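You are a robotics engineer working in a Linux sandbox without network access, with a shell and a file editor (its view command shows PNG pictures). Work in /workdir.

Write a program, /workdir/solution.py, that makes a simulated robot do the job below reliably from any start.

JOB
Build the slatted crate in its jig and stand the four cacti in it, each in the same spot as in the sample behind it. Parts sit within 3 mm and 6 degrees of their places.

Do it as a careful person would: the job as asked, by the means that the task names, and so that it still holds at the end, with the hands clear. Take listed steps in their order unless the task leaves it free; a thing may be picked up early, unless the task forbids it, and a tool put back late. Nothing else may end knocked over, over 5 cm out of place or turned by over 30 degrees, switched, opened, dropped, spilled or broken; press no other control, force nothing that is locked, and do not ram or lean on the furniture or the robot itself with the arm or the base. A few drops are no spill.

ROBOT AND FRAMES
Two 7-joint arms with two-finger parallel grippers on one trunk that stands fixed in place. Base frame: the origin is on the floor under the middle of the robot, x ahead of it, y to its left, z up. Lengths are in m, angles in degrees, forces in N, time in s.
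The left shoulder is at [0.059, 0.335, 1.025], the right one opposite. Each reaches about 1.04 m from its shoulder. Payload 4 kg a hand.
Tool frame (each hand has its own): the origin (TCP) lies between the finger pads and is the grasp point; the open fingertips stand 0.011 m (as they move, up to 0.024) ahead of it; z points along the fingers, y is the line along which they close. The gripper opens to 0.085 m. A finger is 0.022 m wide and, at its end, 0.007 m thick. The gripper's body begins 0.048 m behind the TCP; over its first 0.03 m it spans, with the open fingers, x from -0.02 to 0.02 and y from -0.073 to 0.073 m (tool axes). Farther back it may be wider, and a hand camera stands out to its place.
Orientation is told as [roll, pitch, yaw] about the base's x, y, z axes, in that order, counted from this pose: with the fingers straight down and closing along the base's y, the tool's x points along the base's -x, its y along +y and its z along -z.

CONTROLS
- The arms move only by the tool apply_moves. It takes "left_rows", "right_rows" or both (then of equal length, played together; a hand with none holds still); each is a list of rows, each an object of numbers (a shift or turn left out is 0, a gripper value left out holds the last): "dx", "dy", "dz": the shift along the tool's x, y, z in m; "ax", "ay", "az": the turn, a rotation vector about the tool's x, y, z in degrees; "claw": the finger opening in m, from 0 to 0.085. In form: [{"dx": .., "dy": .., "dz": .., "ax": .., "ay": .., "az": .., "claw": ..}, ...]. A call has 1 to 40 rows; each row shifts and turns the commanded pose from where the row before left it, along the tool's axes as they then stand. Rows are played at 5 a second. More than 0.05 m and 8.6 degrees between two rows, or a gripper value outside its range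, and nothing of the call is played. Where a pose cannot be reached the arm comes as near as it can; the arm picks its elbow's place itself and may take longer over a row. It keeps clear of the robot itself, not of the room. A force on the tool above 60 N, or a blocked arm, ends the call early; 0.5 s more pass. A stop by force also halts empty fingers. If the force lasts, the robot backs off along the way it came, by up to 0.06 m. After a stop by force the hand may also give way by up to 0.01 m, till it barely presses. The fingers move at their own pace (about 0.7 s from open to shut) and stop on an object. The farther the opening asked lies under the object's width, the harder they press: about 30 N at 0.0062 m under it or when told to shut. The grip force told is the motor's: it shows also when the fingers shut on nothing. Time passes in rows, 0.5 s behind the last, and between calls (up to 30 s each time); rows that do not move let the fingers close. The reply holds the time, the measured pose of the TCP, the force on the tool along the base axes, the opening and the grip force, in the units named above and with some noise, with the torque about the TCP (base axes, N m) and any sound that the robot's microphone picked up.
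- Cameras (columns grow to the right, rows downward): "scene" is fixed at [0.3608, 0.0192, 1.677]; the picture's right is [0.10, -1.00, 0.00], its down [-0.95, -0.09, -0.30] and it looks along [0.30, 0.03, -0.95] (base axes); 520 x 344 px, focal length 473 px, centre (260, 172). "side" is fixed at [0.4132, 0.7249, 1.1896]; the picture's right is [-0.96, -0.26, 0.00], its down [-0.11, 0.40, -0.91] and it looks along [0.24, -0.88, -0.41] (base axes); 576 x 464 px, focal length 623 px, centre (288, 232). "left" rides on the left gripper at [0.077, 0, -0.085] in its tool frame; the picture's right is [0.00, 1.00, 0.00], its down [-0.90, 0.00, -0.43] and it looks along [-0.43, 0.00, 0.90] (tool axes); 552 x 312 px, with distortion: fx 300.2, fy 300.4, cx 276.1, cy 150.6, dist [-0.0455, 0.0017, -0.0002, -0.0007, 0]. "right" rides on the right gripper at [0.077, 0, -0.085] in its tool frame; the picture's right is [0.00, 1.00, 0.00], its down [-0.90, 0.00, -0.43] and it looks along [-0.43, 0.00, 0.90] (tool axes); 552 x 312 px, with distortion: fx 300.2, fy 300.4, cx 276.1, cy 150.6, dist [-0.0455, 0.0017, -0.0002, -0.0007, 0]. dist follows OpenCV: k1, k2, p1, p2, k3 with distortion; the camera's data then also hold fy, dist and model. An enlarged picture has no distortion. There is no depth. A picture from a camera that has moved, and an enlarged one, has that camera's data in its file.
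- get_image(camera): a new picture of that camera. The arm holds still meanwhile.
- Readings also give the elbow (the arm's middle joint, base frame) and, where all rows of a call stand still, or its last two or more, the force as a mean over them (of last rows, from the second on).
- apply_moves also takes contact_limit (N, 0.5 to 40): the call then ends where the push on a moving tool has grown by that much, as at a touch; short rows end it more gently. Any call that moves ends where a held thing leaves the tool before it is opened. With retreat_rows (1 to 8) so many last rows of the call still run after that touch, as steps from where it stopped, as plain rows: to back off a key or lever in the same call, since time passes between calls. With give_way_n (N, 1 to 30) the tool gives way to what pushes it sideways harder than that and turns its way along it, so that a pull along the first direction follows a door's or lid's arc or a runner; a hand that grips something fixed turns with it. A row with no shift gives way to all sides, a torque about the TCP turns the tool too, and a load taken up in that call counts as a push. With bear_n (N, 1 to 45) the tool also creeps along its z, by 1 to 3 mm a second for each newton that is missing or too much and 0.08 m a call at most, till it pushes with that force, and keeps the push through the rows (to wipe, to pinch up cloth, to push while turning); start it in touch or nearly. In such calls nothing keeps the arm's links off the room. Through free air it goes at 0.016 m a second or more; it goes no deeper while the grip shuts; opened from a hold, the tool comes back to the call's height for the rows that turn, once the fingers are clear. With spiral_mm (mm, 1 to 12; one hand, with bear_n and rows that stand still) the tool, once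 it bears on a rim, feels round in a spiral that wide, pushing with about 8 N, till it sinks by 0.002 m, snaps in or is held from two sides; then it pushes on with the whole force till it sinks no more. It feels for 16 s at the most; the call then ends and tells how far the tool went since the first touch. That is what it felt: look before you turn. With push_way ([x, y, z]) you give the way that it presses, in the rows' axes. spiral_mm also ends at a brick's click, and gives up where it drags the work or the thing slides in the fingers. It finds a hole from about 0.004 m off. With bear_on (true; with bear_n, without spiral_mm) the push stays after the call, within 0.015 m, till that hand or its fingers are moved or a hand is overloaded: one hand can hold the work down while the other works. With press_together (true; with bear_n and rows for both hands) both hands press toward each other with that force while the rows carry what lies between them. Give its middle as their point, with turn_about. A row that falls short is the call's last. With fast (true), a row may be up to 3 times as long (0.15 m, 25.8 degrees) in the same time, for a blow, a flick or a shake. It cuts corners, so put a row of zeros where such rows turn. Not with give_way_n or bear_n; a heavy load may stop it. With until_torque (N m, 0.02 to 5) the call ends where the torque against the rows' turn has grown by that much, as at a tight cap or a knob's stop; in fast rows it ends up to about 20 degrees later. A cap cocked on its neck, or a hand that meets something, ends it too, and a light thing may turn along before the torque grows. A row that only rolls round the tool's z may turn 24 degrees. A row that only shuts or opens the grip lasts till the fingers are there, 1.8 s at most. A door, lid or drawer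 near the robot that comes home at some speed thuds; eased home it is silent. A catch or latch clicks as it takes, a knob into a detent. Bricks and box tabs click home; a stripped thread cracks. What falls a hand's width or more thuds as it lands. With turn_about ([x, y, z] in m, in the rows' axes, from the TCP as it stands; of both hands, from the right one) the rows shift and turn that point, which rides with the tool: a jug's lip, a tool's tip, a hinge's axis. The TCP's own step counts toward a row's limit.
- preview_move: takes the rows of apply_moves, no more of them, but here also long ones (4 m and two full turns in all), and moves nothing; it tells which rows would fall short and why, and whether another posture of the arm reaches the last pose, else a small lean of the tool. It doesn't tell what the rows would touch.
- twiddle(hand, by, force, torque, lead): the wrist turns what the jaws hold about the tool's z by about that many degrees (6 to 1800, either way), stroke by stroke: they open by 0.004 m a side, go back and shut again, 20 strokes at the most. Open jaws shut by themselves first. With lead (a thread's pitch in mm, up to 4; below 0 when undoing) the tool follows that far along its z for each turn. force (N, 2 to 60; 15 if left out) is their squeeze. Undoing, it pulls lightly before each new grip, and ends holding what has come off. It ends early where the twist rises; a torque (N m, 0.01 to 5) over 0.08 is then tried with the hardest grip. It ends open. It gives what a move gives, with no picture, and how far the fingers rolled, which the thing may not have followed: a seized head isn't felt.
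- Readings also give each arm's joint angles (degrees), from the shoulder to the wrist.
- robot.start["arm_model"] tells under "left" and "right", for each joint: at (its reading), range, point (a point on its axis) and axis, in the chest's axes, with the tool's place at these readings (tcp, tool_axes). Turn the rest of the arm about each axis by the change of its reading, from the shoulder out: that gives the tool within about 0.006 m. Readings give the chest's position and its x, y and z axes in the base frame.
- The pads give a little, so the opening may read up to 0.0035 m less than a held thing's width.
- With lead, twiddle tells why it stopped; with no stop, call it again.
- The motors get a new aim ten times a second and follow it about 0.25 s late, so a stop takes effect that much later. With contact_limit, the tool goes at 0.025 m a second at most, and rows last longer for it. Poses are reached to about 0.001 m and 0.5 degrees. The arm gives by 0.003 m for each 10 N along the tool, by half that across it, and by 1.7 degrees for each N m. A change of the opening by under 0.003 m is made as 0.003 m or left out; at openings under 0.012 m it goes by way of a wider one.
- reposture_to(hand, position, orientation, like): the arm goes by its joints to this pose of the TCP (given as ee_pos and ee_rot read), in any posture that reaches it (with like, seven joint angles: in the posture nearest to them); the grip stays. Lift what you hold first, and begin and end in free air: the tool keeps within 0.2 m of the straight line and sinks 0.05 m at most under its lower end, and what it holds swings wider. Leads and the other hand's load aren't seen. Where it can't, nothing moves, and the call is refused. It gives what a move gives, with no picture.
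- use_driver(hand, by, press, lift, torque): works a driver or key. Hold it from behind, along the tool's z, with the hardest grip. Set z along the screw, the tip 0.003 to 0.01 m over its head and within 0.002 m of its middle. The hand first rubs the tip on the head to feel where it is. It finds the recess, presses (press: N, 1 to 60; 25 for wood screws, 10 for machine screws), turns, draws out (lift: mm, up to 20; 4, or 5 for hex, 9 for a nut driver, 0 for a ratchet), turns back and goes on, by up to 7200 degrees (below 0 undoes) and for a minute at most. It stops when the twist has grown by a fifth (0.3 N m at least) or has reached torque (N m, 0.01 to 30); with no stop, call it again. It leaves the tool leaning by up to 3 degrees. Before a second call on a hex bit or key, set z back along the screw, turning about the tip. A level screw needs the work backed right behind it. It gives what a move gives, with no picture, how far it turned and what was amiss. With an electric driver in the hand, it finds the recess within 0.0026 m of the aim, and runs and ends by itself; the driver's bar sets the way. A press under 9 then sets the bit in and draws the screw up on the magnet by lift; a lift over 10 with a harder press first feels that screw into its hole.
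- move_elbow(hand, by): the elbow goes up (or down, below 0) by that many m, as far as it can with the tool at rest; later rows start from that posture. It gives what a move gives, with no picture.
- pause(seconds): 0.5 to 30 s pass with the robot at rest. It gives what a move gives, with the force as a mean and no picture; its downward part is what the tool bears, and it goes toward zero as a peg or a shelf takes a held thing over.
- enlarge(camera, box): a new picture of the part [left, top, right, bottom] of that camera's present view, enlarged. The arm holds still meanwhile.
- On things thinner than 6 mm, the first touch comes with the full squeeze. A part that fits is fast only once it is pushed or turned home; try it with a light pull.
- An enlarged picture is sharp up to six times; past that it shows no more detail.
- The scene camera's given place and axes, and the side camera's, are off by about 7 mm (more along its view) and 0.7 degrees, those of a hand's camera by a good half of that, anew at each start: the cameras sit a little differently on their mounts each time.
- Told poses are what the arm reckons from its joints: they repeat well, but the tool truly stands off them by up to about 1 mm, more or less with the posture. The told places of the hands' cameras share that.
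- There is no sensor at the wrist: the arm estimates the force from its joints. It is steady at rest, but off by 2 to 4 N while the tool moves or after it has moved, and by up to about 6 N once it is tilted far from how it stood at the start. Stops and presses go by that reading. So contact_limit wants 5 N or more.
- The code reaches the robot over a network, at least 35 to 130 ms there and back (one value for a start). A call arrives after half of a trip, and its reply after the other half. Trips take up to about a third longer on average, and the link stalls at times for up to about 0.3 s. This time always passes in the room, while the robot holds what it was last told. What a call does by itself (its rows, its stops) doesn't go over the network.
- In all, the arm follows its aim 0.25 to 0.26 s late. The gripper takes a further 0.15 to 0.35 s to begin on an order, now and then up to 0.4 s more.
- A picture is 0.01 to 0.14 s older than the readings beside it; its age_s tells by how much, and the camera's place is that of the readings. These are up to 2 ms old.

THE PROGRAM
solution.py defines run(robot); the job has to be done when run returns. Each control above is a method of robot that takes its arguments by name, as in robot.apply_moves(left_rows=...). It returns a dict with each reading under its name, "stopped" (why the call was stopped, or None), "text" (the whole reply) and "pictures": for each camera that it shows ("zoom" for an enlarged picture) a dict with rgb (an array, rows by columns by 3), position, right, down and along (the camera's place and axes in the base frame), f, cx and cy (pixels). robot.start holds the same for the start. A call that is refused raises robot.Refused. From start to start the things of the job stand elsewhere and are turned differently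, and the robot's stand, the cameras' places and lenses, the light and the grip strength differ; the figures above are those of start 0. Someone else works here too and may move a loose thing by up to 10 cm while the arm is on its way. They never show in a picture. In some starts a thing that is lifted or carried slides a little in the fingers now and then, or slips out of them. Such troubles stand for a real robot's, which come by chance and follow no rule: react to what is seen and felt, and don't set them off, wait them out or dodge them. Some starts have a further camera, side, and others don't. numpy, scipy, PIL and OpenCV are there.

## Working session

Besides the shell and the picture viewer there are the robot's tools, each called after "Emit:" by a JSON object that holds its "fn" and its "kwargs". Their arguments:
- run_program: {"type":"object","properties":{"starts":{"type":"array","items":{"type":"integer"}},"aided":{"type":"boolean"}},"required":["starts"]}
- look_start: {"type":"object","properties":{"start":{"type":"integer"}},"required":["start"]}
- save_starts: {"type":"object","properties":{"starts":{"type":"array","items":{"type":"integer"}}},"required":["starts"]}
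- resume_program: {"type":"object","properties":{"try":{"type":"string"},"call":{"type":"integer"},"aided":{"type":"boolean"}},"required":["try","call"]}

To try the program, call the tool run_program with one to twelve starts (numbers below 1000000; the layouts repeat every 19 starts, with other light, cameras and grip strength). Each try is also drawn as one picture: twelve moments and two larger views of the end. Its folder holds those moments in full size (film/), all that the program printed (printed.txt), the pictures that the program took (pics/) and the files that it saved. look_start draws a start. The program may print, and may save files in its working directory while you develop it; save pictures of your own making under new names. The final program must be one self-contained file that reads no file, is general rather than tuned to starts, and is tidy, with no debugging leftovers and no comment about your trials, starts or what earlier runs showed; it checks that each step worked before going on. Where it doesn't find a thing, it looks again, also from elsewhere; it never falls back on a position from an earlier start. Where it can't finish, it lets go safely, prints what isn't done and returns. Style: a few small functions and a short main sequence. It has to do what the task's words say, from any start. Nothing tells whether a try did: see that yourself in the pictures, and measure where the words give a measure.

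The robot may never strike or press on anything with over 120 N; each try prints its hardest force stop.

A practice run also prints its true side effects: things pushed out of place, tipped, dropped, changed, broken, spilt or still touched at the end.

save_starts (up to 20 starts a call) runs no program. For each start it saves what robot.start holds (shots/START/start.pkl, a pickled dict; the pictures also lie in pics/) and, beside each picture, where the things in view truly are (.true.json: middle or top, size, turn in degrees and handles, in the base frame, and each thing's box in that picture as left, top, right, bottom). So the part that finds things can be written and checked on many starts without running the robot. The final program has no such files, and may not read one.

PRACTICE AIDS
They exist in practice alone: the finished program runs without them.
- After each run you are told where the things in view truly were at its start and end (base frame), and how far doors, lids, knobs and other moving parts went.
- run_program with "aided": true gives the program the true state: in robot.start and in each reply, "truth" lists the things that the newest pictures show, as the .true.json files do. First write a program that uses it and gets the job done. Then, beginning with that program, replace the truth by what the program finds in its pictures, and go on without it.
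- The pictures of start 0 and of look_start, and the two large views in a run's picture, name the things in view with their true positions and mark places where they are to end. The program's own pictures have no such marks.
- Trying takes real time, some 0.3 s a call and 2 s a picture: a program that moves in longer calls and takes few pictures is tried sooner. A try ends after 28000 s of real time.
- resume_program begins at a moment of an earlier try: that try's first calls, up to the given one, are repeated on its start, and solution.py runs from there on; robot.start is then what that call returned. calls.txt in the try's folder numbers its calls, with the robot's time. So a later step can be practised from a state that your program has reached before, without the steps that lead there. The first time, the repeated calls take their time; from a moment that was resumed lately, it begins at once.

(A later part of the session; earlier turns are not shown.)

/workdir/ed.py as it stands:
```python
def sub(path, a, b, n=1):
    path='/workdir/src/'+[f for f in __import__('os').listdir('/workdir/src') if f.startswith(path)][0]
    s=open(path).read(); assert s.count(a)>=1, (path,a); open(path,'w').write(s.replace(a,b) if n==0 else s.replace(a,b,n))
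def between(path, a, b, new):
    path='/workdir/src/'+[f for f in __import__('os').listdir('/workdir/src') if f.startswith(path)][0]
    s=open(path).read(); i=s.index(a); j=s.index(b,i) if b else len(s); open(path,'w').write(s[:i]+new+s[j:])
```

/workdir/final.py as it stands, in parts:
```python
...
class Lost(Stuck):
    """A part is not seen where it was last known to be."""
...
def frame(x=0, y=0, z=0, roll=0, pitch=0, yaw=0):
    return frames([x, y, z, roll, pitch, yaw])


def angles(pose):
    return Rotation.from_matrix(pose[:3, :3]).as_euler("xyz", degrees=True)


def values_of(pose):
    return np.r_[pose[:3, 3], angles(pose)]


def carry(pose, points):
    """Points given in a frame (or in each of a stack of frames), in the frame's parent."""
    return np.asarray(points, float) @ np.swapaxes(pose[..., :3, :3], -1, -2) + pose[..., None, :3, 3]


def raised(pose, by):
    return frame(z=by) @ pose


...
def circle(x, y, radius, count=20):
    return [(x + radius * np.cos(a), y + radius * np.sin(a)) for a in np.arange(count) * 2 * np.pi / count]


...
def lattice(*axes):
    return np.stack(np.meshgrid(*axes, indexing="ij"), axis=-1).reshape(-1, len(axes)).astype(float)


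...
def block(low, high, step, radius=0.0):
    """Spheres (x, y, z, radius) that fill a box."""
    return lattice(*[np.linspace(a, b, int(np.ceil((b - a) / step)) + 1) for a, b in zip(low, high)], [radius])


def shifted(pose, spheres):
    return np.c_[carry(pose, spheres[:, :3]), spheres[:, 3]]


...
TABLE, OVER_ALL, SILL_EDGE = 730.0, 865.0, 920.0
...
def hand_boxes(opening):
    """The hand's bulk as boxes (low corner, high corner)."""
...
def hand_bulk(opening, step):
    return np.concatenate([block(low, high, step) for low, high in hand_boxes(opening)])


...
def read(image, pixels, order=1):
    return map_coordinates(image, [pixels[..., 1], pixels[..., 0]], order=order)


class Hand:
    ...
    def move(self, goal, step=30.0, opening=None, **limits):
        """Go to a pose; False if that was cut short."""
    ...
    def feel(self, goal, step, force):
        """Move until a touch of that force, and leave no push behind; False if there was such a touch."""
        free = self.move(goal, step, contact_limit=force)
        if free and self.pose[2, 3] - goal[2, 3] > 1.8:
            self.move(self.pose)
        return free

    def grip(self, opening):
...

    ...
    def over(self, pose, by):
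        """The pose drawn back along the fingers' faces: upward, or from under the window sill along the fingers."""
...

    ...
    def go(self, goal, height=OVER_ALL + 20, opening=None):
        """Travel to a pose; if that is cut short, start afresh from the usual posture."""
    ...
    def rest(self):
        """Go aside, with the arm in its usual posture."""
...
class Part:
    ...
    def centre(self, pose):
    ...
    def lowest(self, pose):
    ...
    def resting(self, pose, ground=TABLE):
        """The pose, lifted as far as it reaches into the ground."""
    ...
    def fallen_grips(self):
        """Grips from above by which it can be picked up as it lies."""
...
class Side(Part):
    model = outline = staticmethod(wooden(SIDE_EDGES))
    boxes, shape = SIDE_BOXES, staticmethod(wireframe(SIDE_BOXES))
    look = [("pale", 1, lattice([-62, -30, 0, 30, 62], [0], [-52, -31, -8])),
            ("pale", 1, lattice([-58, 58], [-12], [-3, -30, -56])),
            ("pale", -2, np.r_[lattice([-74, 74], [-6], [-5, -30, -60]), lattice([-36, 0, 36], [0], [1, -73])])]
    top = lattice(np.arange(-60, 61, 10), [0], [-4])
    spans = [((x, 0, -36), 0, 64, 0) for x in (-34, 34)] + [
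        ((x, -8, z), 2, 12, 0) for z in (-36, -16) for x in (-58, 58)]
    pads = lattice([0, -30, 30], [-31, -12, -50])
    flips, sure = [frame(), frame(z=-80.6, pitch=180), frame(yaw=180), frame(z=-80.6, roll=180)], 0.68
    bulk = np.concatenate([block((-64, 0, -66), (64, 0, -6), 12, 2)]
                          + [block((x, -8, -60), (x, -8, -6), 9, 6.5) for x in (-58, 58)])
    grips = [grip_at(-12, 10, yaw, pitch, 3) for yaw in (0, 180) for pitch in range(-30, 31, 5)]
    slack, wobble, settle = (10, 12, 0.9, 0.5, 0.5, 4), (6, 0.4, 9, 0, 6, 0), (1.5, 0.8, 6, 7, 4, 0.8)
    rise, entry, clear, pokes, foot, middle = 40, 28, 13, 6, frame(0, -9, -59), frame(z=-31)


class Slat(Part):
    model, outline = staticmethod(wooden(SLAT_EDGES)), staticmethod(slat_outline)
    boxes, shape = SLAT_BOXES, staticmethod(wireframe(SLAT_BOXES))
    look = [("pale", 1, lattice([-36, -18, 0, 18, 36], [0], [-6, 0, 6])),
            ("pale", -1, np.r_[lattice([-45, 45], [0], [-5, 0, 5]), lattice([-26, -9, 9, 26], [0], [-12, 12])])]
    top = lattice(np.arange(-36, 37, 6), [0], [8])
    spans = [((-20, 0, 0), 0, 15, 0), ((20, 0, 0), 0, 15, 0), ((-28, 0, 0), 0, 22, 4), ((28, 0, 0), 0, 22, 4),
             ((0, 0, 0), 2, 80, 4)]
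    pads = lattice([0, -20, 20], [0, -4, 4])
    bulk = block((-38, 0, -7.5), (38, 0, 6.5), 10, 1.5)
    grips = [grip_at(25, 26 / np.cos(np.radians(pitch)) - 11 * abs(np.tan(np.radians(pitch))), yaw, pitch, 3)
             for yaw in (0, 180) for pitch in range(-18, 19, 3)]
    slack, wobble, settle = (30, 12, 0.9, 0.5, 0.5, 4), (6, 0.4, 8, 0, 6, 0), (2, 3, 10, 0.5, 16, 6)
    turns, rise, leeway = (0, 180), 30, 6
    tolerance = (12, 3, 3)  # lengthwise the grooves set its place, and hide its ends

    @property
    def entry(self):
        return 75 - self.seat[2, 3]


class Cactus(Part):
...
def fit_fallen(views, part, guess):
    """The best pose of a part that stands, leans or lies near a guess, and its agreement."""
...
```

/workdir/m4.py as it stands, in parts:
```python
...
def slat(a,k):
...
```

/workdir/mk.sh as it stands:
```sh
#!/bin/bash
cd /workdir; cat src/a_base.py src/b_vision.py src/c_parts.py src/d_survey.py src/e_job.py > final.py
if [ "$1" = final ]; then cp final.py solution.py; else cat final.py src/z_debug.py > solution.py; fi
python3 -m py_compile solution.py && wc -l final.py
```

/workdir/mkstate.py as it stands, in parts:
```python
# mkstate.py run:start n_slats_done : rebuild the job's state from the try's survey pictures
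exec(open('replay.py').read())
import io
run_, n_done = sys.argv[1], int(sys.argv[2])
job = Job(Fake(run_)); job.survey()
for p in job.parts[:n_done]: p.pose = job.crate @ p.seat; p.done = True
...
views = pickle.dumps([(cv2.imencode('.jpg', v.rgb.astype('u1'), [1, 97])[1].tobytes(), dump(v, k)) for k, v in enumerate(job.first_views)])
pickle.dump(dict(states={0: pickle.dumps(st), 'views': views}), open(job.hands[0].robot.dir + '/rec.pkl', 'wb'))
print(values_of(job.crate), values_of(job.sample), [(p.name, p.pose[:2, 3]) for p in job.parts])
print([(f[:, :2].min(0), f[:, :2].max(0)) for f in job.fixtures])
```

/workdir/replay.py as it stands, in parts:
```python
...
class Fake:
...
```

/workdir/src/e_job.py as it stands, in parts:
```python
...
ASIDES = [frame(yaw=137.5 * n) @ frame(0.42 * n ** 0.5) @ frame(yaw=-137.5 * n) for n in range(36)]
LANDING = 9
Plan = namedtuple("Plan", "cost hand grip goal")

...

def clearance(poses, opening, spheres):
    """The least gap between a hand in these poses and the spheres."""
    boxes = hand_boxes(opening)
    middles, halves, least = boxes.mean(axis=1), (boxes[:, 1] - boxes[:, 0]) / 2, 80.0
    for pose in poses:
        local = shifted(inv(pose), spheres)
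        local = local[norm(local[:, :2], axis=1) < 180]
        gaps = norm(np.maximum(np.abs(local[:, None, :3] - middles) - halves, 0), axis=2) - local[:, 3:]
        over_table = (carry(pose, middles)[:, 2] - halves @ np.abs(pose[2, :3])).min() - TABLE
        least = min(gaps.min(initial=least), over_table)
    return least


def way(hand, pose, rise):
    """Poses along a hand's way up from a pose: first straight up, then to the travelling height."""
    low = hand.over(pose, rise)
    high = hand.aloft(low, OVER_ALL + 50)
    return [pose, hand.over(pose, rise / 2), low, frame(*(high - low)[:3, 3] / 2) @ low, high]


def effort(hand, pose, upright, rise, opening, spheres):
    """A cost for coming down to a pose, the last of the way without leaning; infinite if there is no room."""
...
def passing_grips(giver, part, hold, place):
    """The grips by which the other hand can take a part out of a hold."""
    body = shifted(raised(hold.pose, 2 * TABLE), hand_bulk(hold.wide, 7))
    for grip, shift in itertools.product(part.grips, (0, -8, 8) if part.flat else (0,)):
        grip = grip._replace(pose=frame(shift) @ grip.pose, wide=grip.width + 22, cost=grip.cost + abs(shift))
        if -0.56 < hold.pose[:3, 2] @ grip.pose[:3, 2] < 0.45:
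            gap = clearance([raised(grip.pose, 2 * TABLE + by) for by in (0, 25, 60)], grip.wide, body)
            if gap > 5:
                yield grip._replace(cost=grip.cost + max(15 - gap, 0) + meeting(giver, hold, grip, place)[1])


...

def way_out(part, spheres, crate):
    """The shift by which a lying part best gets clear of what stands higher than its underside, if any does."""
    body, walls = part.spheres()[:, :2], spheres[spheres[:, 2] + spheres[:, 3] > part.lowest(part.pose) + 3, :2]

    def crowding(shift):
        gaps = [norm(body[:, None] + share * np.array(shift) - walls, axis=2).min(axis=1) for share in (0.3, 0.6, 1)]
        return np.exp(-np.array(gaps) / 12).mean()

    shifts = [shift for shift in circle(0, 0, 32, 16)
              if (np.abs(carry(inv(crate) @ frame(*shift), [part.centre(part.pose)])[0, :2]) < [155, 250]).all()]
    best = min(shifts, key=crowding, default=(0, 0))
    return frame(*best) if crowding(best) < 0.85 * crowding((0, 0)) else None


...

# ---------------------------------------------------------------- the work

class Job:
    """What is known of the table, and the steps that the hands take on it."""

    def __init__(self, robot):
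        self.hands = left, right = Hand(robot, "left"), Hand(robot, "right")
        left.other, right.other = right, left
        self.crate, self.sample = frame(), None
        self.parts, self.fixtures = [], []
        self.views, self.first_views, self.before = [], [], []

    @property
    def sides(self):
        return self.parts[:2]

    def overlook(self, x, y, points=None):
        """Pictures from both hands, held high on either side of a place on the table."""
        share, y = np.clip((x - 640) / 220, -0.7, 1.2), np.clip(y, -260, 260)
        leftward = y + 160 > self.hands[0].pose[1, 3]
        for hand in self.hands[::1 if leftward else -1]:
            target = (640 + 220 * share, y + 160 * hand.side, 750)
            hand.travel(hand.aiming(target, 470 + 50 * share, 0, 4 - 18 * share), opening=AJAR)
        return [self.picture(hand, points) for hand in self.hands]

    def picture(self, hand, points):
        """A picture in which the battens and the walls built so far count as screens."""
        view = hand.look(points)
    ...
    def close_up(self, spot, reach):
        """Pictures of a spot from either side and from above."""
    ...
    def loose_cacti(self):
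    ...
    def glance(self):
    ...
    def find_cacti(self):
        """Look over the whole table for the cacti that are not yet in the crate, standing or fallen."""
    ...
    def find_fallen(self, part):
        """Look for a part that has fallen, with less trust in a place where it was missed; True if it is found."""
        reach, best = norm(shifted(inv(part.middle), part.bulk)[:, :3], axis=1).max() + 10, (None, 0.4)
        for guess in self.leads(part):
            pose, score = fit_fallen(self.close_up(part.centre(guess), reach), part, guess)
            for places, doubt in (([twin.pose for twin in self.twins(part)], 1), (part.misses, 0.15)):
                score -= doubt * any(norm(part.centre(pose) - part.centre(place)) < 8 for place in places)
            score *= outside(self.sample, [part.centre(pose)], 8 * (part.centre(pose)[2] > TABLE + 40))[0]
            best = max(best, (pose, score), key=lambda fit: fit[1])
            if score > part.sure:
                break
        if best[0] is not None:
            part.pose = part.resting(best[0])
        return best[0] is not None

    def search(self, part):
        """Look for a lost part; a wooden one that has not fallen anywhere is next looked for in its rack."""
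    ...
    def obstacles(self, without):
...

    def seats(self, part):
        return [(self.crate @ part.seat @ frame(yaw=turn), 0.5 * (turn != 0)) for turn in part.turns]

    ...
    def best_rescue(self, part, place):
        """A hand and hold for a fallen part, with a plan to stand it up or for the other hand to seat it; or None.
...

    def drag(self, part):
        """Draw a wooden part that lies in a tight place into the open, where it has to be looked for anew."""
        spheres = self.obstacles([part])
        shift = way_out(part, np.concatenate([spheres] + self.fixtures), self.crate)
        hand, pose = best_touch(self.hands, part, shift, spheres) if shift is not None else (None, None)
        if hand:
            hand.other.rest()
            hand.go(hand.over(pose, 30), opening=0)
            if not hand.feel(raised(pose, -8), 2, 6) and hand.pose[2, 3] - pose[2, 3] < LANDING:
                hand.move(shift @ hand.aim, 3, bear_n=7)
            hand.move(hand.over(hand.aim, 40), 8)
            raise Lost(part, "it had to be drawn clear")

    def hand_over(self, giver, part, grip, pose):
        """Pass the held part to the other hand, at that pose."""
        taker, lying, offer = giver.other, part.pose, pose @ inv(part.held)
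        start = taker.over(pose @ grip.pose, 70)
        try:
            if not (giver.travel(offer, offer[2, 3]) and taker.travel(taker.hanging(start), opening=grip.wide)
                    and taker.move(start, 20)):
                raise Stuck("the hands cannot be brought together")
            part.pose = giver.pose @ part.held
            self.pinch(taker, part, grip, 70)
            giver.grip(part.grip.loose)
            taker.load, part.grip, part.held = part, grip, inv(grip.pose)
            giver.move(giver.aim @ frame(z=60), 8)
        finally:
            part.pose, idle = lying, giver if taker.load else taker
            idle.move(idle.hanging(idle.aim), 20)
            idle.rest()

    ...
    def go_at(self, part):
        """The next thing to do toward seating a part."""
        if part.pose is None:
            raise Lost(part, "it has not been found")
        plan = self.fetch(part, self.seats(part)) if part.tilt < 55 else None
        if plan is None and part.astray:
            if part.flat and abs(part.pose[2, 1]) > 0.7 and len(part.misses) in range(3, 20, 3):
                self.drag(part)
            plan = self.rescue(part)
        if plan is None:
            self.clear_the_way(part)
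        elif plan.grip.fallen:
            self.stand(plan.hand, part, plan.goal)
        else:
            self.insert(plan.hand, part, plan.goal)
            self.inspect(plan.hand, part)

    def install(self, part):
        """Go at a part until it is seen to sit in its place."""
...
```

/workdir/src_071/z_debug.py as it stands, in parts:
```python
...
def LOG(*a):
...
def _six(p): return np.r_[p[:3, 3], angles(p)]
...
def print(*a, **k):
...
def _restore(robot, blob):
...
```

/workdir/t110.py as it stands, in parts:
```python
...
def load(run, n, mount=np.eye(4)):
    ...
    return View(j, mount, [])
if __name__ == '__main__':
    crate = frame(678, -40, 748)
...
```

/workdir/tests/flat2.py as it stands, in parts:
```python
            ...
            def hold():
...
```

```bash
cd /workdir && sed -i 's/^job = Job(Fake(run_)); job.survey()/Job.find_cacti = Job.scan\njob = Job(Fake(run_)); job.survey()/; s/\[(p.name, p.pose\[:2, 3\]) for p in job.parts\]/[(p.name, p.pose[:2, 3]) for p in job.parts[:8]]/' mkstate.py && (python3 mkstate.py 074:246 3 & python3 mkstate.py 074:244 7; wait); python3 - <<'E'
import json,glob
for s in (244,246):
    f=glob.glob(f'/workdir/shots/{s}/pics/*scene.true.json') or glob.glob(f'/workdir/shots/{s}/*.true.json')
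    j=json.load(open(f[0])); j=j if isinstance(j,list) else j.get('things',j)
    print(s,[(x['name'],x.get('centre'),x.get('size')) for x in j if 'slat' not in x['name'] or 'rack' in x['name']])
E
```

```text
[677.97   9.57 747.94  -0.01  -0.    -0.21] [880.18  93.97 769.94  -0.     0.     5.15] [('side', array([627.36,   9.77])), ('side', array([728.56,   9.39])), ('end slat', array([677.75, -48.43])), ('end slat', array([740.2, 157.8])), ('end slat', array([626.38, 194.36])), ('end slat', array([740.38, 193.8 ])), ('end slat', array([626.56, 230.36])), ('end slat', array([740.56, 229.79]))]
[(array([607.65, -77.69]), array([748.29,  96.83])), (array([571.09, 133.52]), array([795.68, 254.63])), (array([ 697.36, -267.28]), array([ 801.88, -104.95]))]
[678.06  59.78 748.07  -0.01  -0.01   0.25] [829.08 107.54 770.07   0.     0.     5.48] [('side', array([627.45,  59.58])), ('side', array([728.65,  60.02])), ('end slat', array([678.31,   1.79])), ('end slat', array([677.81, 117.79])), ('end slat', array([678.31,   1.79])), ('end slat', array([677.8 , 117.79])), ('end slat', array([678.3,   1.8])), ('end slat', array([742.25, 282.2 ]))]
[(array([607.69, -27.52]), array([748.44, 147.08])), (array([573.11, 185.21]), array([797.81, 306.52])), (array([ 698.8 , -215.24]), array([803.47, -52.81]))]
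244 [('big potted barrel cactus', [0.577, 0.111, 0.76], [0.027, 0.027, 0.06]), ('big potted cluster cactus', [0.597, -0.006, 0.77], [0.027, 0.027, 0.08]), ('big potted saguaro cactus', [0.582, -0.21, 0.777], [0.031, 0.027, 0.094]), ('big potted column cactus', [0.624, -0.123, 0.772], [0.027, 0.027, 0.084]), ('dresser cornice', [0.537, 0.45, 0.739], [0.14, 0.034, 0.019]), ('dresser shelf', [0.601, 0.435, 0.748], [0.121, 0.024, 0.011]), ('crate floor', [0.678, 0.06, 0.742], [0.132, 0.104, 0.012]), ('dresser shelf', [0.659, 0.435, 0.748], [0.121, 0.024, 0.011])]
246 [('big potted barrel cactus', [0.592, -0.002, 0.76], [0.027, 0.027, 0.06]), ('big potted cluster cactus', [0.536, 0.066, 0.77], [0.027, 0.027, 0.08]), ('big potted saguaro cactus', [0.564, -0.233, 0.777], [0.031, 0.027, 0.094]), ('big potted column cactus', [0.679, -0.159, 0.772], [0.027, 0.027, 0.084]), ('dresser cornice', [0.537, 0.4, 0.739], [0.14, 0.034, 0.019]), ('dresser shelf', [0.601, 0.385, 0.748], [0.121, 0.024, 0.011]), ('dresser shelf', [0.659, 0.385, 0.748], [0.121, 0.024, 0.011]), ('plate rack', [0.74, 0.385, 0.787], [0.128, 0.028, 0.102])]
```

```bash
cd /workdir && cp -r src src_074 && python3 - <<'E'
from ed import *
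between('e', 'def clearance(', 'def way(', '''def clearance(poses, opening, spheres, ground=TABLE):
    """The least gap between a hand in these poses and the spheres or the ground."""
    boxes = hand_boxes(opening)
    middles, halves, least = boxes.mean(axis=1), (boxes[:, 1] - boxes[:, 0]) / 2, 80.0
    for pose in poses:
        local = shifted(inv(pose), spheres)
        local = local[norm(local[:, :2], axis=1) < 180]
        gaps = norm(np.maximum(np.abs(local[:, None, :3] - middles) - halves, 0), axis=2) - local[:, 3:]
        over_ground = (carry(pose, middles)[:, 2] - halves @ np.abs(pose[2, :3])).min() - ground
        least = min(gaps.min(initial=least), over_ground)
    return least


''')
sub('e', "body = shifted(raised(hold.pose, 2 * TABLE), hand_bulk(hold.wide, 7))", "body = shifted(hold.pose, hand_bulk(hold.wide, 7))")
sub('e', "gap = clearance([raised(grip.pose, 2 * TABLE + by) for by in (0, 25, 60)], grip.wide, body)", "gap = clearance([raised(grip.pose, by) for by in (0, 25, 60)], grip.wide, body, -np.inf)")
between('e', 'def way_out(', '# ---------------------------------------------------------------- the work', '''def roomy(pose, holds, spheres, margin):
    """Whether one of some holds on a part in that pose leaves a margin all round the hand."""
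    return any(clearance([raised(pose @ hold.pose, 3)], hold.wide, spheres, 0) > margin for hold in holds)


def ways_out(part, spheres, crate):
    """The straight shifts that slide a lying slat to where it has room to be picked up, the shortest first."""
    walls = spheres[spheres[:, 2] + spheres[:, 3] > part.lowest(part.pose) + 3]
    spine, holds = carry(part.pose, lattice(np.arange(-36, 37, 9), [0], [0])), part.plain_holds()

    def gap(shift):
        return (norm(carry(shift, spine)[:, None, :2] - walls[:, :2], axis=2) - walls[:, 3]).min()

    ways, least = np.array(circle(0, 0, 1, 24)) @ crate[:2, :2].T, min(gap(frame()) - 1, 6)
    for length in range(5, 200, 5):
        ways = [way for way in ways if gap(frame(*length * way)) > least]
        for shift in (frame(*length * way) for way in ways if length >= 20):
            place = carry(inv(crate) @ shift, [part.centre(part.pose)])[0]
            if (np.abs(place[:2]) < [160, 300]).all() and roomy(shift @ part.pose, holds, spheres, 10):
                yield shift


def best_touch(hands, part, shift, spheres):
    """The hand and the pose for its shut fingertips to bear on a lying slat and draw it along, if there are any."""
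    best, ahead = (np.inf, None, None), part.centre(part.pose) + 20 * shift[:3, 3] / norm(shift[:3, 3])
    for pad, hand, yaw, roll in itertools.product(carry(part.pose, part.pads), hands, range(0, 360, 45), TOUCH_ROLLS):
        pose = frame(*pad, roll=roll, yaw=angles(part.pose)[2] + yaw) @ frame(y=6 * np.sign(roll))
        pose, cost = raised(pose, 1.5), abs(roll) / 10 + norm(pad - ahead) / 5
        for share in (0, 1, 0.5, 0.25, 0.75):
            if cost < best[0]:
                cost += effort(hand, hand.over(frame(*share * shift[:3, 3]) @ pose, 8), 10, 30, 0, spheres) / 2
        best = (cost, hand, pose) if cost < best[0] else best
    return best[1:]


''')
sub('e', "LANDING = 9\n", "LANDING, TOUCH_ROLLS = 9, (0, -20, 20, -38, 38)\n")
between('e', '    def drag(self, part):', '    def hand_over(', '''    def drag(self, slat):
        """Draw a slat that lies in a tight place into the open, where it has to be looked for anew."""
        spheres = self.obstacles([slat])
        for shift in itertools.islice(ways_out(slat, np.concatenate([spheres] + self.fixtures), self.crate), 12):
            hand, pose = best_touch(self.hands, slat, shift, spheres)
            if hand:
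                hand.other.rest()
                hand.go(hand.over(pose, 30), opening=0)
                if not hand.feel(raised(pose, -8), 2, 6) and hand.pose[2, 3] - pose[2, 3] < LANDING:
                    hand.move(shift @ hand.aim, 5, bear_n=7, contact_limit=20)
                hand.move(hand.over(hand.aim, 40), 8)
                raise Lost(slat, "it had to be drawn clear")

''')
sub('c', "    pads = lattice([0, -30, 30], [-31, -12, -50])\n", "")
sub('c', "    pads = lattice([0, -20, 20], [0, -4, 4])\n", "    pads = lattice([0, -20, 20], [0], [0, -4, 4])\n")
sub('c', '''    @property
    def entry(self):
        return 75 - self.seat[2, 3]
''', '''    @property
    def entry(self):
        return 75 - self.seat[2, 3]

    def plain_holds(self):
        """The holds straight from above and across it, as it lies."""
        return [hold for hold in self.fallen_grips() if hold.cost == 0]
''')
E
cat > tests/trench.py <<'E'
class _Enough(Exception): pass
def _true(job, part):
    job.glance(); key = 'crate side' if isinstance(part, Side) else 'end slat'
    x = max([x for x in _truth['now'] if key in x['name']], key=lambda x: x['tilt']); LOG('TRUE', x['centre'], x['yaw'], x['tilt']); return x
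_bt = best_touch
def best_touch(hands, part, shift, sp):
    t = time.time(); h, p = _bt(hands, part, shift, sp); LOG('TOUCH', shift[:2, 3], h and (h.name, _six(p)), '%.1fs' % (time.time() - t)); return h, p
def _run(robot):
    first = robot.start; job = _restore(robot, _STATE)
    for h in job.hands: h.reading = first; h.aim = h.pose
    job.find_cacti()
    part = [p for p in job.parts if not p.done][0]
    x = _true(job, part); c = 1000 * np.array(x['centre'])
    guess = frame(*c, 90, 0, x['yaw'] + 90) @ inv(part.middle)
    pose, s = fit_fallen(job.close_up(c, 60), part, guess); part.pose = part.resting(pose)
    LOG('pose', _six(part.pose), 'rescue?', job.best_rescue(part, carry(job.crate, [(-60, -130, 180)])[0]) is not None)
    try: job.drag(part)
    except Lost as e: LOG('PRINT', e); _true(job, part); job.search(part)
    job.install(part)
E
./mkt.sh tests/trench.py 074:246 0
```

```text
ok
```

Emit:
{"fn": "resume_program", "kwargs": {"try": "074_start246", "call": 364, "aided": true}}

```text
start 246: the program crashed; ended at 2998 s after 1455 calls; force stops 0; side effects: none; picture: runs/076_start246/film.png
truly, at the start (base frame, m): slatted crate side middle [0.726, -0.185, 0.769], turned -90.0 degrees; slatted crate side middle [0.774, -0.185, 0.769], turned -90.0 degrees; eared end slat middle [0.626, 0.231, 0.744], turned -90.0 degrees; eared end slat middle [0.626, 0.195, 0.744], turned -90.0 degrees; eared end slat middle [0.626, 0.159, 0.744], turned -90.0 degrees; eared end slat middle [0.74, 0.231, 0.744], turned -90.0 degrees; eared end slat middle [0.74, 0.195, 0.744], turned -90.0 degrees; eared end slat middle [0.74, 0.159, 0.744], turned -90.0 degrees; big potted barrel cactus middle [0.592, -0.002, 0.76], turned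 48.0 degrees; big potted cluster cactus middle [0.536, 0.066, 0.77], turned -167.0 degrees; big potted saguaro cactus middle [0.564, -0.233, 0.777], turned 81.0 degrees; big potted column cactus middle [0.679, -0.159, 0.772], turned 120.0 degrees; dresser cornice middle [0.537, 0.4, 0.739], turned -90.0 degrees; dresser shelf middle [0.601, 0.385, 0.748], turned -90.0 degrees; dresser shelf middle [0.659, 0.385, 0.748], turned -90.0 degrees; plate rack middle [0.74, 0.385, 0.787], turned -90.0 degrees
truly, at the end (base frame, m): slatted crate side middle [0.635, 0.01, 0.773], turned 90.0 degrees; slatted crate side middle [0.723, 0.01, 0.773], turned -90.0 degrees; eared end slat middle [0.626, 0.231, 0.744], turned -90.0 degrees; eared end slat middle [0.626, 0.195, 0.744], turned -90.0 degrees; eared end slat middle [0.678, -0.048, 0.758], turned -90.0 degrees; eared end slat middle [0.74, 0.231, 0.744], turned -90.0 degrees; eared end slat middle [0.74, 0.195, 0.744], turned -90.0 degrees; eared end slat middle [0.724, 0.106, 0.731], turned -92.0 degrees; big potted barrel cactus middle [0.592, -0.002, 0.76], turned 48.0 degrees; big potted cluster cactus middle [0.536, 0.066, 0.77], turned -167.0 degrees; big potted saguaro cactus middle [0.564, -0.233, 0.777], turned 81.0 degrees; big potted column cactus middle [0.679, -0.159, 0.772], turned 120.0 degrees; crate floor middle [0.679, 0.01, 0.742], turned -90.0 degrees; finished sample crate middle [0.881, 0.095, 0.792], turned -85.0 degrees; plate rack middle [0.74, 0.385, 0.787], turned -90.0 degrees; dresser shelf middle [0.659, 0.385, 0.748], turned -90.0 degrees
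end slat: there is no room to take it
end slat: the fingers did not get hold of it
end slat: it had to be drawn clear
end slat: the fingers did not get hold of it
end slat: the fingers did not get hold of it
end slat: it had to be drawn clear
end slat: the fingers did not get hold of it
end slat: the fingers did not get hold of it
end slat: it had to be drawn clear
end slat: the fingers did not get hold of it
end slat: the fingers did not get hold of it
end slat: the fingers did not get hold of it
end slat: the fingers did not get hold of it
end slat: it cannot be made out clearly
end slat: it had to be drawn clear
end slat: the fingers did not get hold of it
end slat: the fingers did not get hold of it
end slat: it had to be drawn clear
end slat: the fingers did not get hold of it
end slat: the fingers did not get hold of it
Traceback (most recent call last):
  File "solution.py", line 1909, in run
    try: _run(_Robot(robot))
         ~~~~^^^^^^^^^^^^^^^
  File "solution.py", line 1945, in _run
    job.install(part)
    ~~~~~~~~~~~^^^^^^
  File "solution.py", line 1739, in install
    raise Stuck(f"the {part.name} could not be put in its place")
<run_path>.Stuck: the end slat could not be put in its place
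```

```bash
cd /workdir && ls runs | tail -4 && grep -v "  L[0-9]\|  fit \|plan " runs/076_start246/log.txt | cut -c1-210 | head -90
```

```text
074_start244
074_start245
074_start246
076_start246
  623 TRUE [0.716, 0.116, 0.731] -153.0 90
  648 fallen fallen X0 end slat [716. 116. 731.] mid [713.  116.1 738. ] tilt 86 true [716. 116. 731.] tilt 90 0.81
  648 rescue left w 15 [ 694.5  112.6  731.5    0.    12.  -169.2] meet [ 595.3 -117.9  919.6   42.2   16.6  172.7] [ 617.5 -120.2  928.   -44.7    1.2  171. ] 3.6s
  648 pose [ 713.   116.1  738.   -85.7   -0.1 -169.2] rescue? True
  648 TOUCH [-111.2  -29.4] ('right', array([ 697.2,  109.7,  743.2,   38. ,    0. , -124.2])) 3.1s
  681   #93 apply r 6 [684.9 118.4 754.7] F [1.0, 0.9, 1.6] w 0.0 g 31.9   
  683 PRINT it had to be drawn clear
  699 TRUE [0.716, 0.116, 0.731] 101.0 90
  718 leads X1 [('d end slat', [0.716, 0.116, 0.731], 90)]
  745 fallen fallen X2 end slat [714.7 114.3 737.9] mid [713.8 116.  735.5] tilt 92 true [716. 116. 731.] tilt 90 0.82
  765 state 151 end slat
  765 rescue left w 80 [713.8 116.  717.    0.    0.  -79.1] meet [ 613.3 -133.1  914.2    1.3   46.6  101.4] [ 617.5 -120.2  928.   -46.     8.4  178.4] 3.6s
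  786 rescue None
  786 PRINT end slat: there is no room to take it
  817 leads X3 [('d end slat', [0.716, 0.116, 0.731], 90)]
  844 fallen fallen X4 end slat [714.9 114.3 737.9] mid [713.6 116.3 737.7] tilt 93 true [716. 116. 731.] tilt 90 0.81
  868 state 210 end slat
  868 rescue right w 15 [696.3 113.  731.9   0.  -24.   10.8] meet [ 642.9 -122.7  938.1  -45.1   12.7 -177.2] [ 617.5 -120.2  928.    39.6   26.7  161.1] 6.3s
  891   #219 apply r 8 [686.7 109.9 762.3] F [-0.5, 0.9, 1.9] w 25.9 g 0.1 stopped in row 20 (right hand): the force on the tool changed by as much as was asked; the commanded pose now lies on the row's line, a
  894   #221 apply r  [686.9 109.8 762.2] F [-0.3, 1.2, 0.9] w 5.9 g 0.0   
  895   #222 apply r  [686.8 109.4 762.5] F [-0.2, 1.1, 0.8] w 25.9 g 0.1   
  898   #224 apply r  [686.6 109.5 764.6] F [-0.6, 0.7, 0.8] w 5.9 g 0.0   
  899   #225 apply r  [686.6 109.4 764.6] F [-0.7, 0.8, 0.7] w 25.9 g 0.1   
  901 PRINT end slat: the fingers did not get hold of it
  925 leads X5 [('d end slat', [0.716, 0.116, 0.731], 90)]
  952 fallen fallen X6 end slat [715.2 114.9 737.3] mid [714.  116.1 736.5] tilt 94 true [716. 116. 731.] tilt 90 0.81
  975 state 277 end slat
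  975 TOUCH [-116.   -30.6] ('right', array([ 698.3,  109.7,  741.7,   38. ,    0. , -124.1])) 3.3s
  996   #283 apply r 6 [686.  119.  754.4] F [-0.6, 1.4, 3.1] w 0.0 g 31.9   
  999 PRINT end slat: it had to be drawn clear
 1026 leads X7 [('d end slat', [0.717, 0.116, 0.731], 90)]
 1052 fallen fallen X8 end slat [714.7 115.9 736.1] mid [713.8 116.  736.4] tilt 90 true [717. 116. 731.] tilt 90 0.82
 1076 state 336 end slat
 1076 rescue left w 15 [695.4 112.5 730.    0.  -12.   10.8] meet [ 641.2 -118.3  927.8   46.4    3.6 -173.8] [ 617.5 -120.2  928.   -43.8   17.4 -172.3] 3.9s
 1097   #345 apply l 8 [688.5 111.7 761.4] F [0.4, 2.0, 0.6] w 26.5 g 0.1 stopped in row 19 (left hand): the force on the tool changed by as much as was asked; the commanded pose now lies on the row's line, as 
 1099   #347 apply l  [688.6 111.8 761.4] F [-0.3, 0.0, -0.7] w 6.8 g 0.0   
 1101   #348 apply l  [688.5 111.6 761.4] F [0.0, 1.1, -0.8] w 25.9 g 0.0   
 1103   #350 apply l  [688.4 111.8 763.7] F [1.6, 1.2, -2.7] w 5.9 g 0.0   
 1104   #351 apply l  [688.5 111.8 763.7] F [1.5, 1.2, -2.7] w 25.9 g 0.0   
 1106 PRINT end slat: the fingers did not get hold of it
 1129 leads X9 [('d end slat', [0.717, 0.116, 0.731], 90)]
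 1155 fallen fallen X10 end slat [715.2 115.3 736.4] mid [714.  116.4 737.2] tilt 91 true [717. 116. 731.] tilt 90 0.82
 1179 state 403 end slat
 1179 rescue left w 15 [695.6 112.9 731.4   0.  -12.   10.6] meet [ 592.7 -118.8  927.8  -46.3    0.9   -3.9] [ 617.5 -120.2  928.   -44.6  -13.8  171.2] 3.8s
 1200   #412 apply l 8 [688.2 110.8 761.6] F [0.3, 1.0, -0.7] w 25.9 g 0.1 stopped in row 22 (left hand): the force on the tool changed by as much as was asked; the commanded pose now lies on the row's line, as
 1202   #414 apply l  [688.2 110.7 761.4] F [0.1, 0.2, 0.0] w 6.5 g 0.0   
 1204   #415 apply l  [688.2 110.7 761.5] F [-0.1, 1.1, -0.9] w 26.5 g 0.5   
 1206   #417 apply l  [688.4 110.8 763.5] F [0.1, 0.8, -1.3] w 6.8 g 0.0   
 1208   #418 apply l  [688.4 110.8 763.5] F [0.1, 0.7, -1.4] w 25.6 g 0.2   
 1209 PRINT end slat: the fingers did not get hold of it
 1232 leads X11 [('d end slat', [0.717, 0.116, 0.731], 90)]
 1258 fallen fallen X12 end slat [713.8 114.6 737.8] mid [714.  116.2 737.1] tilt 91 true [717. 116. 731.] tilt 90 0.83
 1282 state 470 end slat
 1282 TOUCH [-111.2  -29.4] ('right', array([ 698.3,  109.8,  742.5,   38. ,    0. , -124.3])) 2.6s
 1302   #476 apply r 6 [685.9 118.6 754.8] F [-0.5, 1.6, 0.1] w 0.0 g 31.6   
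 1304 PRINT end slat: it had to be drawn clear
 1330 leads X13 [('d end slat', [0.717, 0.116, 0.731], 90)]
 1357 fallen fallen X14 end slat [715.7 114.8 737.3] mid [714.3 116.2 736.8] tilt 87 true [717. 116. 731.] tilt 90 0.82
 1380 state 528 end slat
 1380 rescue left w 80 [714.3 116.2 719.2   0.    0.  -79.7] meet [ 613.3 -132.2  914.1   -0.6  -44.3  -78.8] [ 617.5 -120.2  928.   -43.3   10.3 -179.7] 3.9s
 1408   #537 apply l 8 [718.6 118.6 744.9] F [0.2, 1.2, 2.8] w 85.7 g 1.3   
 1410   #539 apply l  [721.  120.4 749.4] F [1.8, 1.0, 4.1] w 72.7 g 2.8   
 1412   #540 apply l  [720.9 120.6 749.4] F [0.2, 0.4, -0.1] w 85.1 g 0.2   
 1414   #542 apply l  [720.4 119.8 749.9] F [0.0, 2.0, 2.9] w 72.7 g 1.3   
 1416   #543 apply l  [718.8 119.6 747. ] F [-0.3, 0.7, -0.3] w 85.1 g 0.0   
 1418 PRINT end slat: the fingers did not get hold of it
 1448 leads X15 [('d end slat', [0.717, 0.116, 0.731], 90)]
 1474 fallen fallen X16 end slat [715.  114.9 736.7] mid [714.2 116.1 734.5] tilt 87 true [717. 116. 731.] tilt 90 0.80
 1498 state 596 end slat
 1498 rescue left w 80 [712.9 123.  714.9   0.    0.  100.8] meet [ 611.1 -129.4  907.4    3.9   44.7  105.7] [ 617.5 -120.2  928.   -43.3   13.  -176.8] 3.2s
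 1520   #605 apply l 8 [716.9 122.1 744.3] F [1.0, 1.4, 6.2] w 86.0 g 3.0   
 1522   #607 apply l  [719.  122.  749.5] F [-0.2, 1.4, 5.7] w 72.4 g 1.7   
 1524   #608 apply l  [718.8 122.  749.6] F [-0.3, 0.7, -0.3] w 85.1 g 0.1   
 1526   #610 apply l  [718.4 122.4 749.7] F [0.0, 1.4, 2.6] w 72.4 g 1.0   
 1528   #611 apply l  [716.5 122.4 746.6] F [0.8, 0.3, -0.7] w 85.1 g 0.2   
 1529 PRINT end slat: the fingers did not get hold of it
 1554 leads X17 [('d end slat', [0.72, 0.117, 0.731], 90)]
 1580 fallen fallen X18 end slat [716.6 115.2 737.3] mid [717.  116.6 736.9] tilt 89 true [720. 117. 731.] tilt 90 0.82
 1604 state 663 end slat
 1604 TOUCH [-116.   -30.6] ('right', array([ 701.3,  110.1,  742.1,   38. ,    0. , -123.9])) 2.8s
 1625   #669 apply r 6 [688.5 119.2 754.5] F [0.3, 1.6, 3.2] w 0.0 g 31.9   
 1627 PRINT end slat: it had to be drawn clear
 1653 leads X19 [('d end slat', [0.72, 0.117, 0.731], 90)]
 1679 fallen fallen X20 end slat [717.8 115.4 736.6] mid [717.3 116.5 736.7] tilt 90 true [720. 117. 731.] tilt 90 0.81
 1703 state 721 end slat
 1703 rescue left w 80 [717.3 116.5 719.1   0.    0.  -79.2] meet [ 613.3 -132.5  914.5   -1.1  -45.9  -78.7] [ 617.5 -120.2  928.   -45.1    9.6  179.6] 3.8s
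 1731   #730 apply l 8 [720.9 119.1 744.5] F [-1.5, 3.1, 5.2] w 85.7 g 1.4   
 1733   #732 apply l  [722.6 118.  749.4] F [-0.5, 0.7, 6.8] w 72.7 g 1.7   
 1735   #733 apply l  [722.4 118.  749.5] F [-1.0, 0.5, -1.4] w 85.1 g 0.0   
 1737   #735 apply l  [722.4 118.7 749.4] F [0.5, 0.6, 3.1] w 72.7 g 0.6   
```

```bash
cd /workdir && python3 - <<'E'
from ed import *
sub('e', '''        if best[0] is not None:
            part.pose = part.resting(best[0])
''', '''        if best[0] is not None:
            part.pose = self.settled(part, best[0])
''')
sub('e', "            pose = part.resting(pose)\n        if score < 0.4:", "            pose = self.settled(part, pose)\n        if score < 0.4:")
sub('e', '''    def seats(self, part):''', '''    def settled(self, part, pose):
        """A seen pose, whose height is the least sure, with a lying part let down onto what is just under it."""
        body, spheres = shifted(pose, part.bulk), np.concatenate([self.obstacles([part])] + self.fixtures)
        under = norm(carry(pose, part.core)[:, None, :2] - spheres[:, :2], axis=2) < spheres[:, 3] + 4
        gaps = (body @ [0, 0, 1, -1])[:, None] - spheres @ [0, 0, 1, 1]
        gap = gaps[under & (gaps > -6)].min(initial=part.lowest(pose) - TABLE)
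        return part.resting(raised(pose, -gap) if 0 < gap < 11 and abs(pose[2, 2]) < 0.6 else pose)

    def seats(self, part):''')
sub('c', '''    @property
    def clear(self):
        return self.entry
''', '''    @property
    def clear(self):
        return self.entry

    @property
    def core(self):
        return self.bulk[:, :3]
''')
sub('c', '''    bulk = block((-38, 0, -7.5), (38, 0, 6.5), 10, 1.5)
''', '''    bulk = block((-38, 0, -7.5), (38, 0, 6.5), 10, 1.5)
    core = bulk[:, :3] * [1, 0, 0]
''')
sub('e', "    spine, holds = carry(part.pose, lattice(np.arange(-36, 37, 9), [0], [0])), part.plain_holds()", "    spine, holds = carry(part.pose, part.core), part.plain_holds()")
sub('e', "if not hand.feel(raised(pose, -8), 2, 6) and", "if not hand.feel(raised(pose, -14), 2, 6) and")
sub('e', '''        spheres = self.obstacles([slat])
        for shift in itertools.islice(ways_out(slat, np.concatenate([spheres] + self.fixtures), self.crate), 12):
''', '''        spheres = self.obstacles([slat])
        for shift in itertools.islice(ways_out(slat, np.concatenate([spheres] + self.fixtures), self.crate), 8):
''')
sub('e', '''    ways, least = np.array(circle''', '''    if roomy(part.pose, holds, spheres, 5):
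        return
    ways, least = np.array(circle''')
sub('e', "            if part.flat and abs(part.pose[2, 1]) > 0.7 and len(part.misses) in range(3, 20, 3):", "            if isinstance(part, Slat) and abs(part.pose[2, 1]) > 0.7 and len(part.misses) % 2:")
E
cat > tests/trench.py <<'E'
class _Enough(Exception): pass
def _true(job, part):
    key = 'crate side' if isinstance(part, Side) else 'end slat'
    x = max([x for x in _truth['now'] if key in x['name']], key=lambda x: x['tilt']); LOG('TRUE', x['centre'], x['yaw'], x['tilt']); return x
_bt = best_touch
def best_touch(hands, part, shift, sp):
    t = time.time(); h, p = _bt(hands, part, shift, sp); LOG('TOUCH', shift[:2, 3], h and (h.name, _six(p)), '%.1fs' % (time.time() - t)); return h, p
_search = Job.search; _left = [2]
def _search2(s, part):
    _left[0] -= 1
    if _left[0] < 0: s.glance(); _true(s, part); raise _Enough()
    return _search(s, part)
Job.search = _search2
def _ins(s, hand, part, goal): LOG('PRINT in hand', part.name); raise _Enough()
_insert = Job.insert
def _run(robot):
    first = robot.start; job = _restore(robot, _STATE)
    for h in job.hands: h.reading = first; h.aim = h.pose
    for p in job.parts[8:]: p.pose = frame(*CACTI[p.name.split()[0]], TABLE)
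    part = [p for p in job.parts if not p.done][0]; part.misses = [part.slot]
    job.glance(); x = _true(job, part); c = 1000 * np.array(x['centre'])
    guess = frame(*c, 90, 0, x['yaw'] + 90) @ inv(part.middle)
    pose, s = fit_fallen(job.close_up(c, 60), part, guess); part.pose = job.settled(part, pose)
    LOG('pose', _six(pose), _six(part.pose))
    Job.insert = _ins
    try: job.install(part)
    except _Enough: pass
E
cp tests/trench.py tests/t246.py; echo "CACTI = dict(barrel=(592,-2), cluster=(536,66), saguaro=(564,-233), column=(679,-159))" >> tests/t246.py
cp tests/trench.py tests/t244.py; echo "CACTI = dict(barrel=(577,111), cluster=(597,-6), saguaro=(582,-210), column=(624,-123))" >> tests/t244.py
cat > t120.py <<'E'
exec(open('replay.py').read())
import time
def load(run_):
    d=glob.glob('runs/'+run_.replace(':','*_start'))[0]; st=pickle.loads(pickle.load(open(d+'/rec.pkl','rb'))['states'][0])
    job=Job(Fake(run_)); job.crate, job.sample, job.fixtures = st['crate'], st['sample'], st['fixtures']
    for cls,name,pose,seat,done in st['parts']:
        p = Cactus(name.split()[0], seat) if cls=='Cactus' else globals()[cls](name,pose,seat); p.pose,p.done=pose,done; job.parts.append(p)
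    return job
if __name__ == '__main__':
  for run_, C, six in (('074:246', dict(barrel=(592,-2), cluster=(536,66), saguaro=(564,-233), column=(679,-159)), (713,116.1,738,-85.7,0,-169.2)),
                     ('074:244', dict(barrel=(577,111), cluster=(597,-6), saguaro=(582,-210), column=(624,-123)), (705,166,736,-90,0,2))):
    job=load(run_)
    for p in job.parts[8:]: p.pose=frame(*C[p.name.split()[0]],TABLE)
    part=[p for p in job.parts if not p.done][0]; part.pose=job.settled(part,frame(*six)); print(values_of(part.pose), len(part.plain_holds()))
    sp=job.obstacles([part]); t=time.time()
    for shift in itertools.islice(ways_out(part,np.concatenate([sp]+job.fixtures),job.crate),3):
        h,p=best_touch(job.hands,part,shift,sp); print(shift[:2,3],h and (h.name,values_of(p)),'%.1f'%(time.time()-t))
E
./mk.sh && python3 t120.py
```

```text
1771 final.py
[ 713.    116.1   732.06  -85.7     0.   -169.2 ] 4
[705.  166.  731.5 -90.    0.    2. ] 4
[-150.     -0.65] ('left', array([685.01, 165.3 , 733.  ,   0.  ,   0.  ,  92.  ])) 1.3
[-155.     -0.67] ('left', array([685.01, 165.3 , 733.  ,   0.  ,   0.  ,  92.  ])) 2.0
[-160.     -0.69] ('left', array([685.01, 165.3 , 733.  ,   0.  ,   0.  ,  92.  ])) 2.7
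```

```bash
cd /workdir && python3 - <<'E'
from ed import *
between('e', 'def ways_out(', 'def best_touch(', '''def ways_out(slat, spheres, fixed, crate):
    """The straight shifts, shortest first, that slide a lying slat out of a tight place among fixed things."""
    walls = spheres[spheres[:, 2] + spheres[:, 3] > slat.lowest(slat.pose) + 3]
    spine, holds = carry(slat.pose, slat.core), slat.plain_holds()

    def gap(shift):
        return (norm(carry(shift, spine)[:, None, :2] - walls[:, :2], axis=2) - walls[:, 3]).min()

    least = min(gap(frame()) - 1, 6)
    ways = [] if roomy(slat.pose, holds, fixed, 5) else np.array(circle(0, 0, 1, 24)) @ crate[:2, :2].T
    for length in range(5, 200, 5):
        ways = [way for way in ways if gap(frame(*length * way)) > least]
        for shift in (frame(*length * way) for way in ways if length >= 20):
            place = carry(inv(crate) @ shift, [slat.centre(slat.pose)])[0]
            if (np.abs(place[:2]) < [160, 300]).all() and roomy(shift @ slat.pose, holds, fixed, 10):
                yield shift


''')
sub('e', '''        spheres = self.obstacles([slat])
        for shift in itertools.islice(ways_out(slat, np.concatenate([spheres] + self.fixtures), self.crate), 8):
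''', '''        spheres, fixed = self.obstacles([slat]), self.terrain([slat] + self.loose_cacti())
        for shift in itertools.islice(ways_out(slat, self.terrain([slat]), fixed, self.crate), 8):
''')
sub('e', "np.concatenate([self.obstacles([part])] + self.fixtures)\n", "self.terrain([part])\n")
sub('e', '''    def settled(self, part, pose):''', '''    def terrain(self, without):
        return np.concatenate([self.obstacles(without)] + self.fixtures)

    def settled(self, part, pose):''')
E
sed -i 's/ways_out(part,np.concatenate(\[sp\]+job.fixtures),job.crate)/ways_out(part,job.terrain([part]),job.terrain([part]+job.loose_cacti()),job.crate)/' t120.py; ./mk.sh && python3 t120.py && ./mkt.sh tests/t246.py 074:246 0
```

```text
1773 final.py
[ 713.    116.1   732.06  -85.7     0.   -169.2 ] 4
[-140.      0.52] ('left', array([692.61, 116.27, 733.26,   0.  ,   0.  , -79.2 ])) 0.9
[-145.      0.53] ('left', array([692.61, 116.27, 733.26,   0.  ,   0.  , -79.2 ])) 1.4
[-150.      0.55] ('left', array([692.61, 116.27, 733.26,   0.  ,   0.  , -79.2 ])) 1.9
[705.  166.  731.5 -90.    0.    2. ] 4
[-135.     -0.58] ('left', array([685.01, 165.3 , 733.  ,   0.  ,   0.  ,  92.  ])) 2.0
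[-140.     -0.61] ('left', array([685.01, 165.3 , 733.  ,   0.  ,   0.  ,  92.  ])) 3.1
[-145.     -0.63] ('left', array([685.01, 165.3 , 733.  ,   0.  ,   0.  ,  92.  ])) 4.2
ok
```

Emit:
{"fn": "resume_program", "kwargs": {"try": "074_start246", "call": 364, "aided": true}}

```text
start 246: the program ran to its end; ended at 945 s after 218 calls; force stops 0; side effects: none; picture: runs/077_start246/film.png
truly, at the start (base frame, m): slatted crate side middle [0.726, -0.185, 0.769], turned -90.0 degrees; slatted crate side middle [0.774, -0.185, 0.769], turned -90.0 degrees; eared end slat middle [0.626, 0.231, 0.744], turned -90.0 degrees; eared end slat middle [0.626, 0.195, 0.744], turned -90.0 degrees; eared end slat middle [0.626, 0.159, 0.744], turned -90.0 degrees; eared end slat middle [0.74, 0.231, 0.744], turned -90.0 degrees; eared end slat middle [0.74, 0.195, 0.744], turned -90.0 degrees; eared end slat middle [0.74, 0.159, 0.744], turned -90.0 degrees; big potted barrel cactus middle [0.592, -0.002, 0.76], turned 48.0 degrees; big potted cluster cactus middle [0.536, 0.066, 0.77], turned -167.0 degrees; big potted saguaro cactus middle [0.564, -0.233, 0.777], turned 81.0 degrees; big potted column cactus middle [0.679, -0.159, 0.772], turned 120.0 degrees; dresser cornice middle [0.537, 0.4, 0.739], turned -90.0 degrees; dresser shelf middle [0.601, 0.385, 0.748], turned -90.0 degrees; dresser shelf middle [0.659, 0.385, 0.748], turned -90.0 degrees; plate rack middle [0.74, 0.385, 0.787], turned -90.0 degrees
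truly, at the end (base frame, m): slatted crate side middle [0.635, 0.01, 0.773], turned 90.0 degrees; slatted crate side middle [0.723, 0.01, 0.773], turned -90.0 degrees; eared end slat middle [0.626, 0.231, 0.744], turned -90.0 degrees; eared end slat middle [0.626, 0.195, 0.744], turned -90.0 degrees; eared end slat middle [0.678, -0.048, 0.758], turned -90.0 degrees; eared end slat middle [0.74, 0.231, 0.744], turned -90.0 degrees; eared end slat middle [0.74, 0.195, 0.744], turned -90.0 degrees; eared end slat middle [0.606, -0.087, 0.74], turned 14.0 degrees; big potted barrel cactus middle [0.592, -0.002, 0.76], turned 48.0 degrees; big potted cluster cactus middle [0.536, 0.066, 0.77], turned -167.0 degrees; big potted saguaro cactus middle [0.564, -0.233, 0.777], turned 81.0 degrees; big potted column cactus middle [0.679, -0.159, 0.772], turned 120.0 degrees; crate floor middle [0.679, 0.01, 0.742], turned -90.0 degrees; dresser shelf middle [0.601, 0.385, 0.748], turned -90.0 degrees
end slat: it had to be drawn clear
end slat: it slipped out of the fingers
end slat: it is not where it was seen
end slat: the fingers did not get hold of it
```

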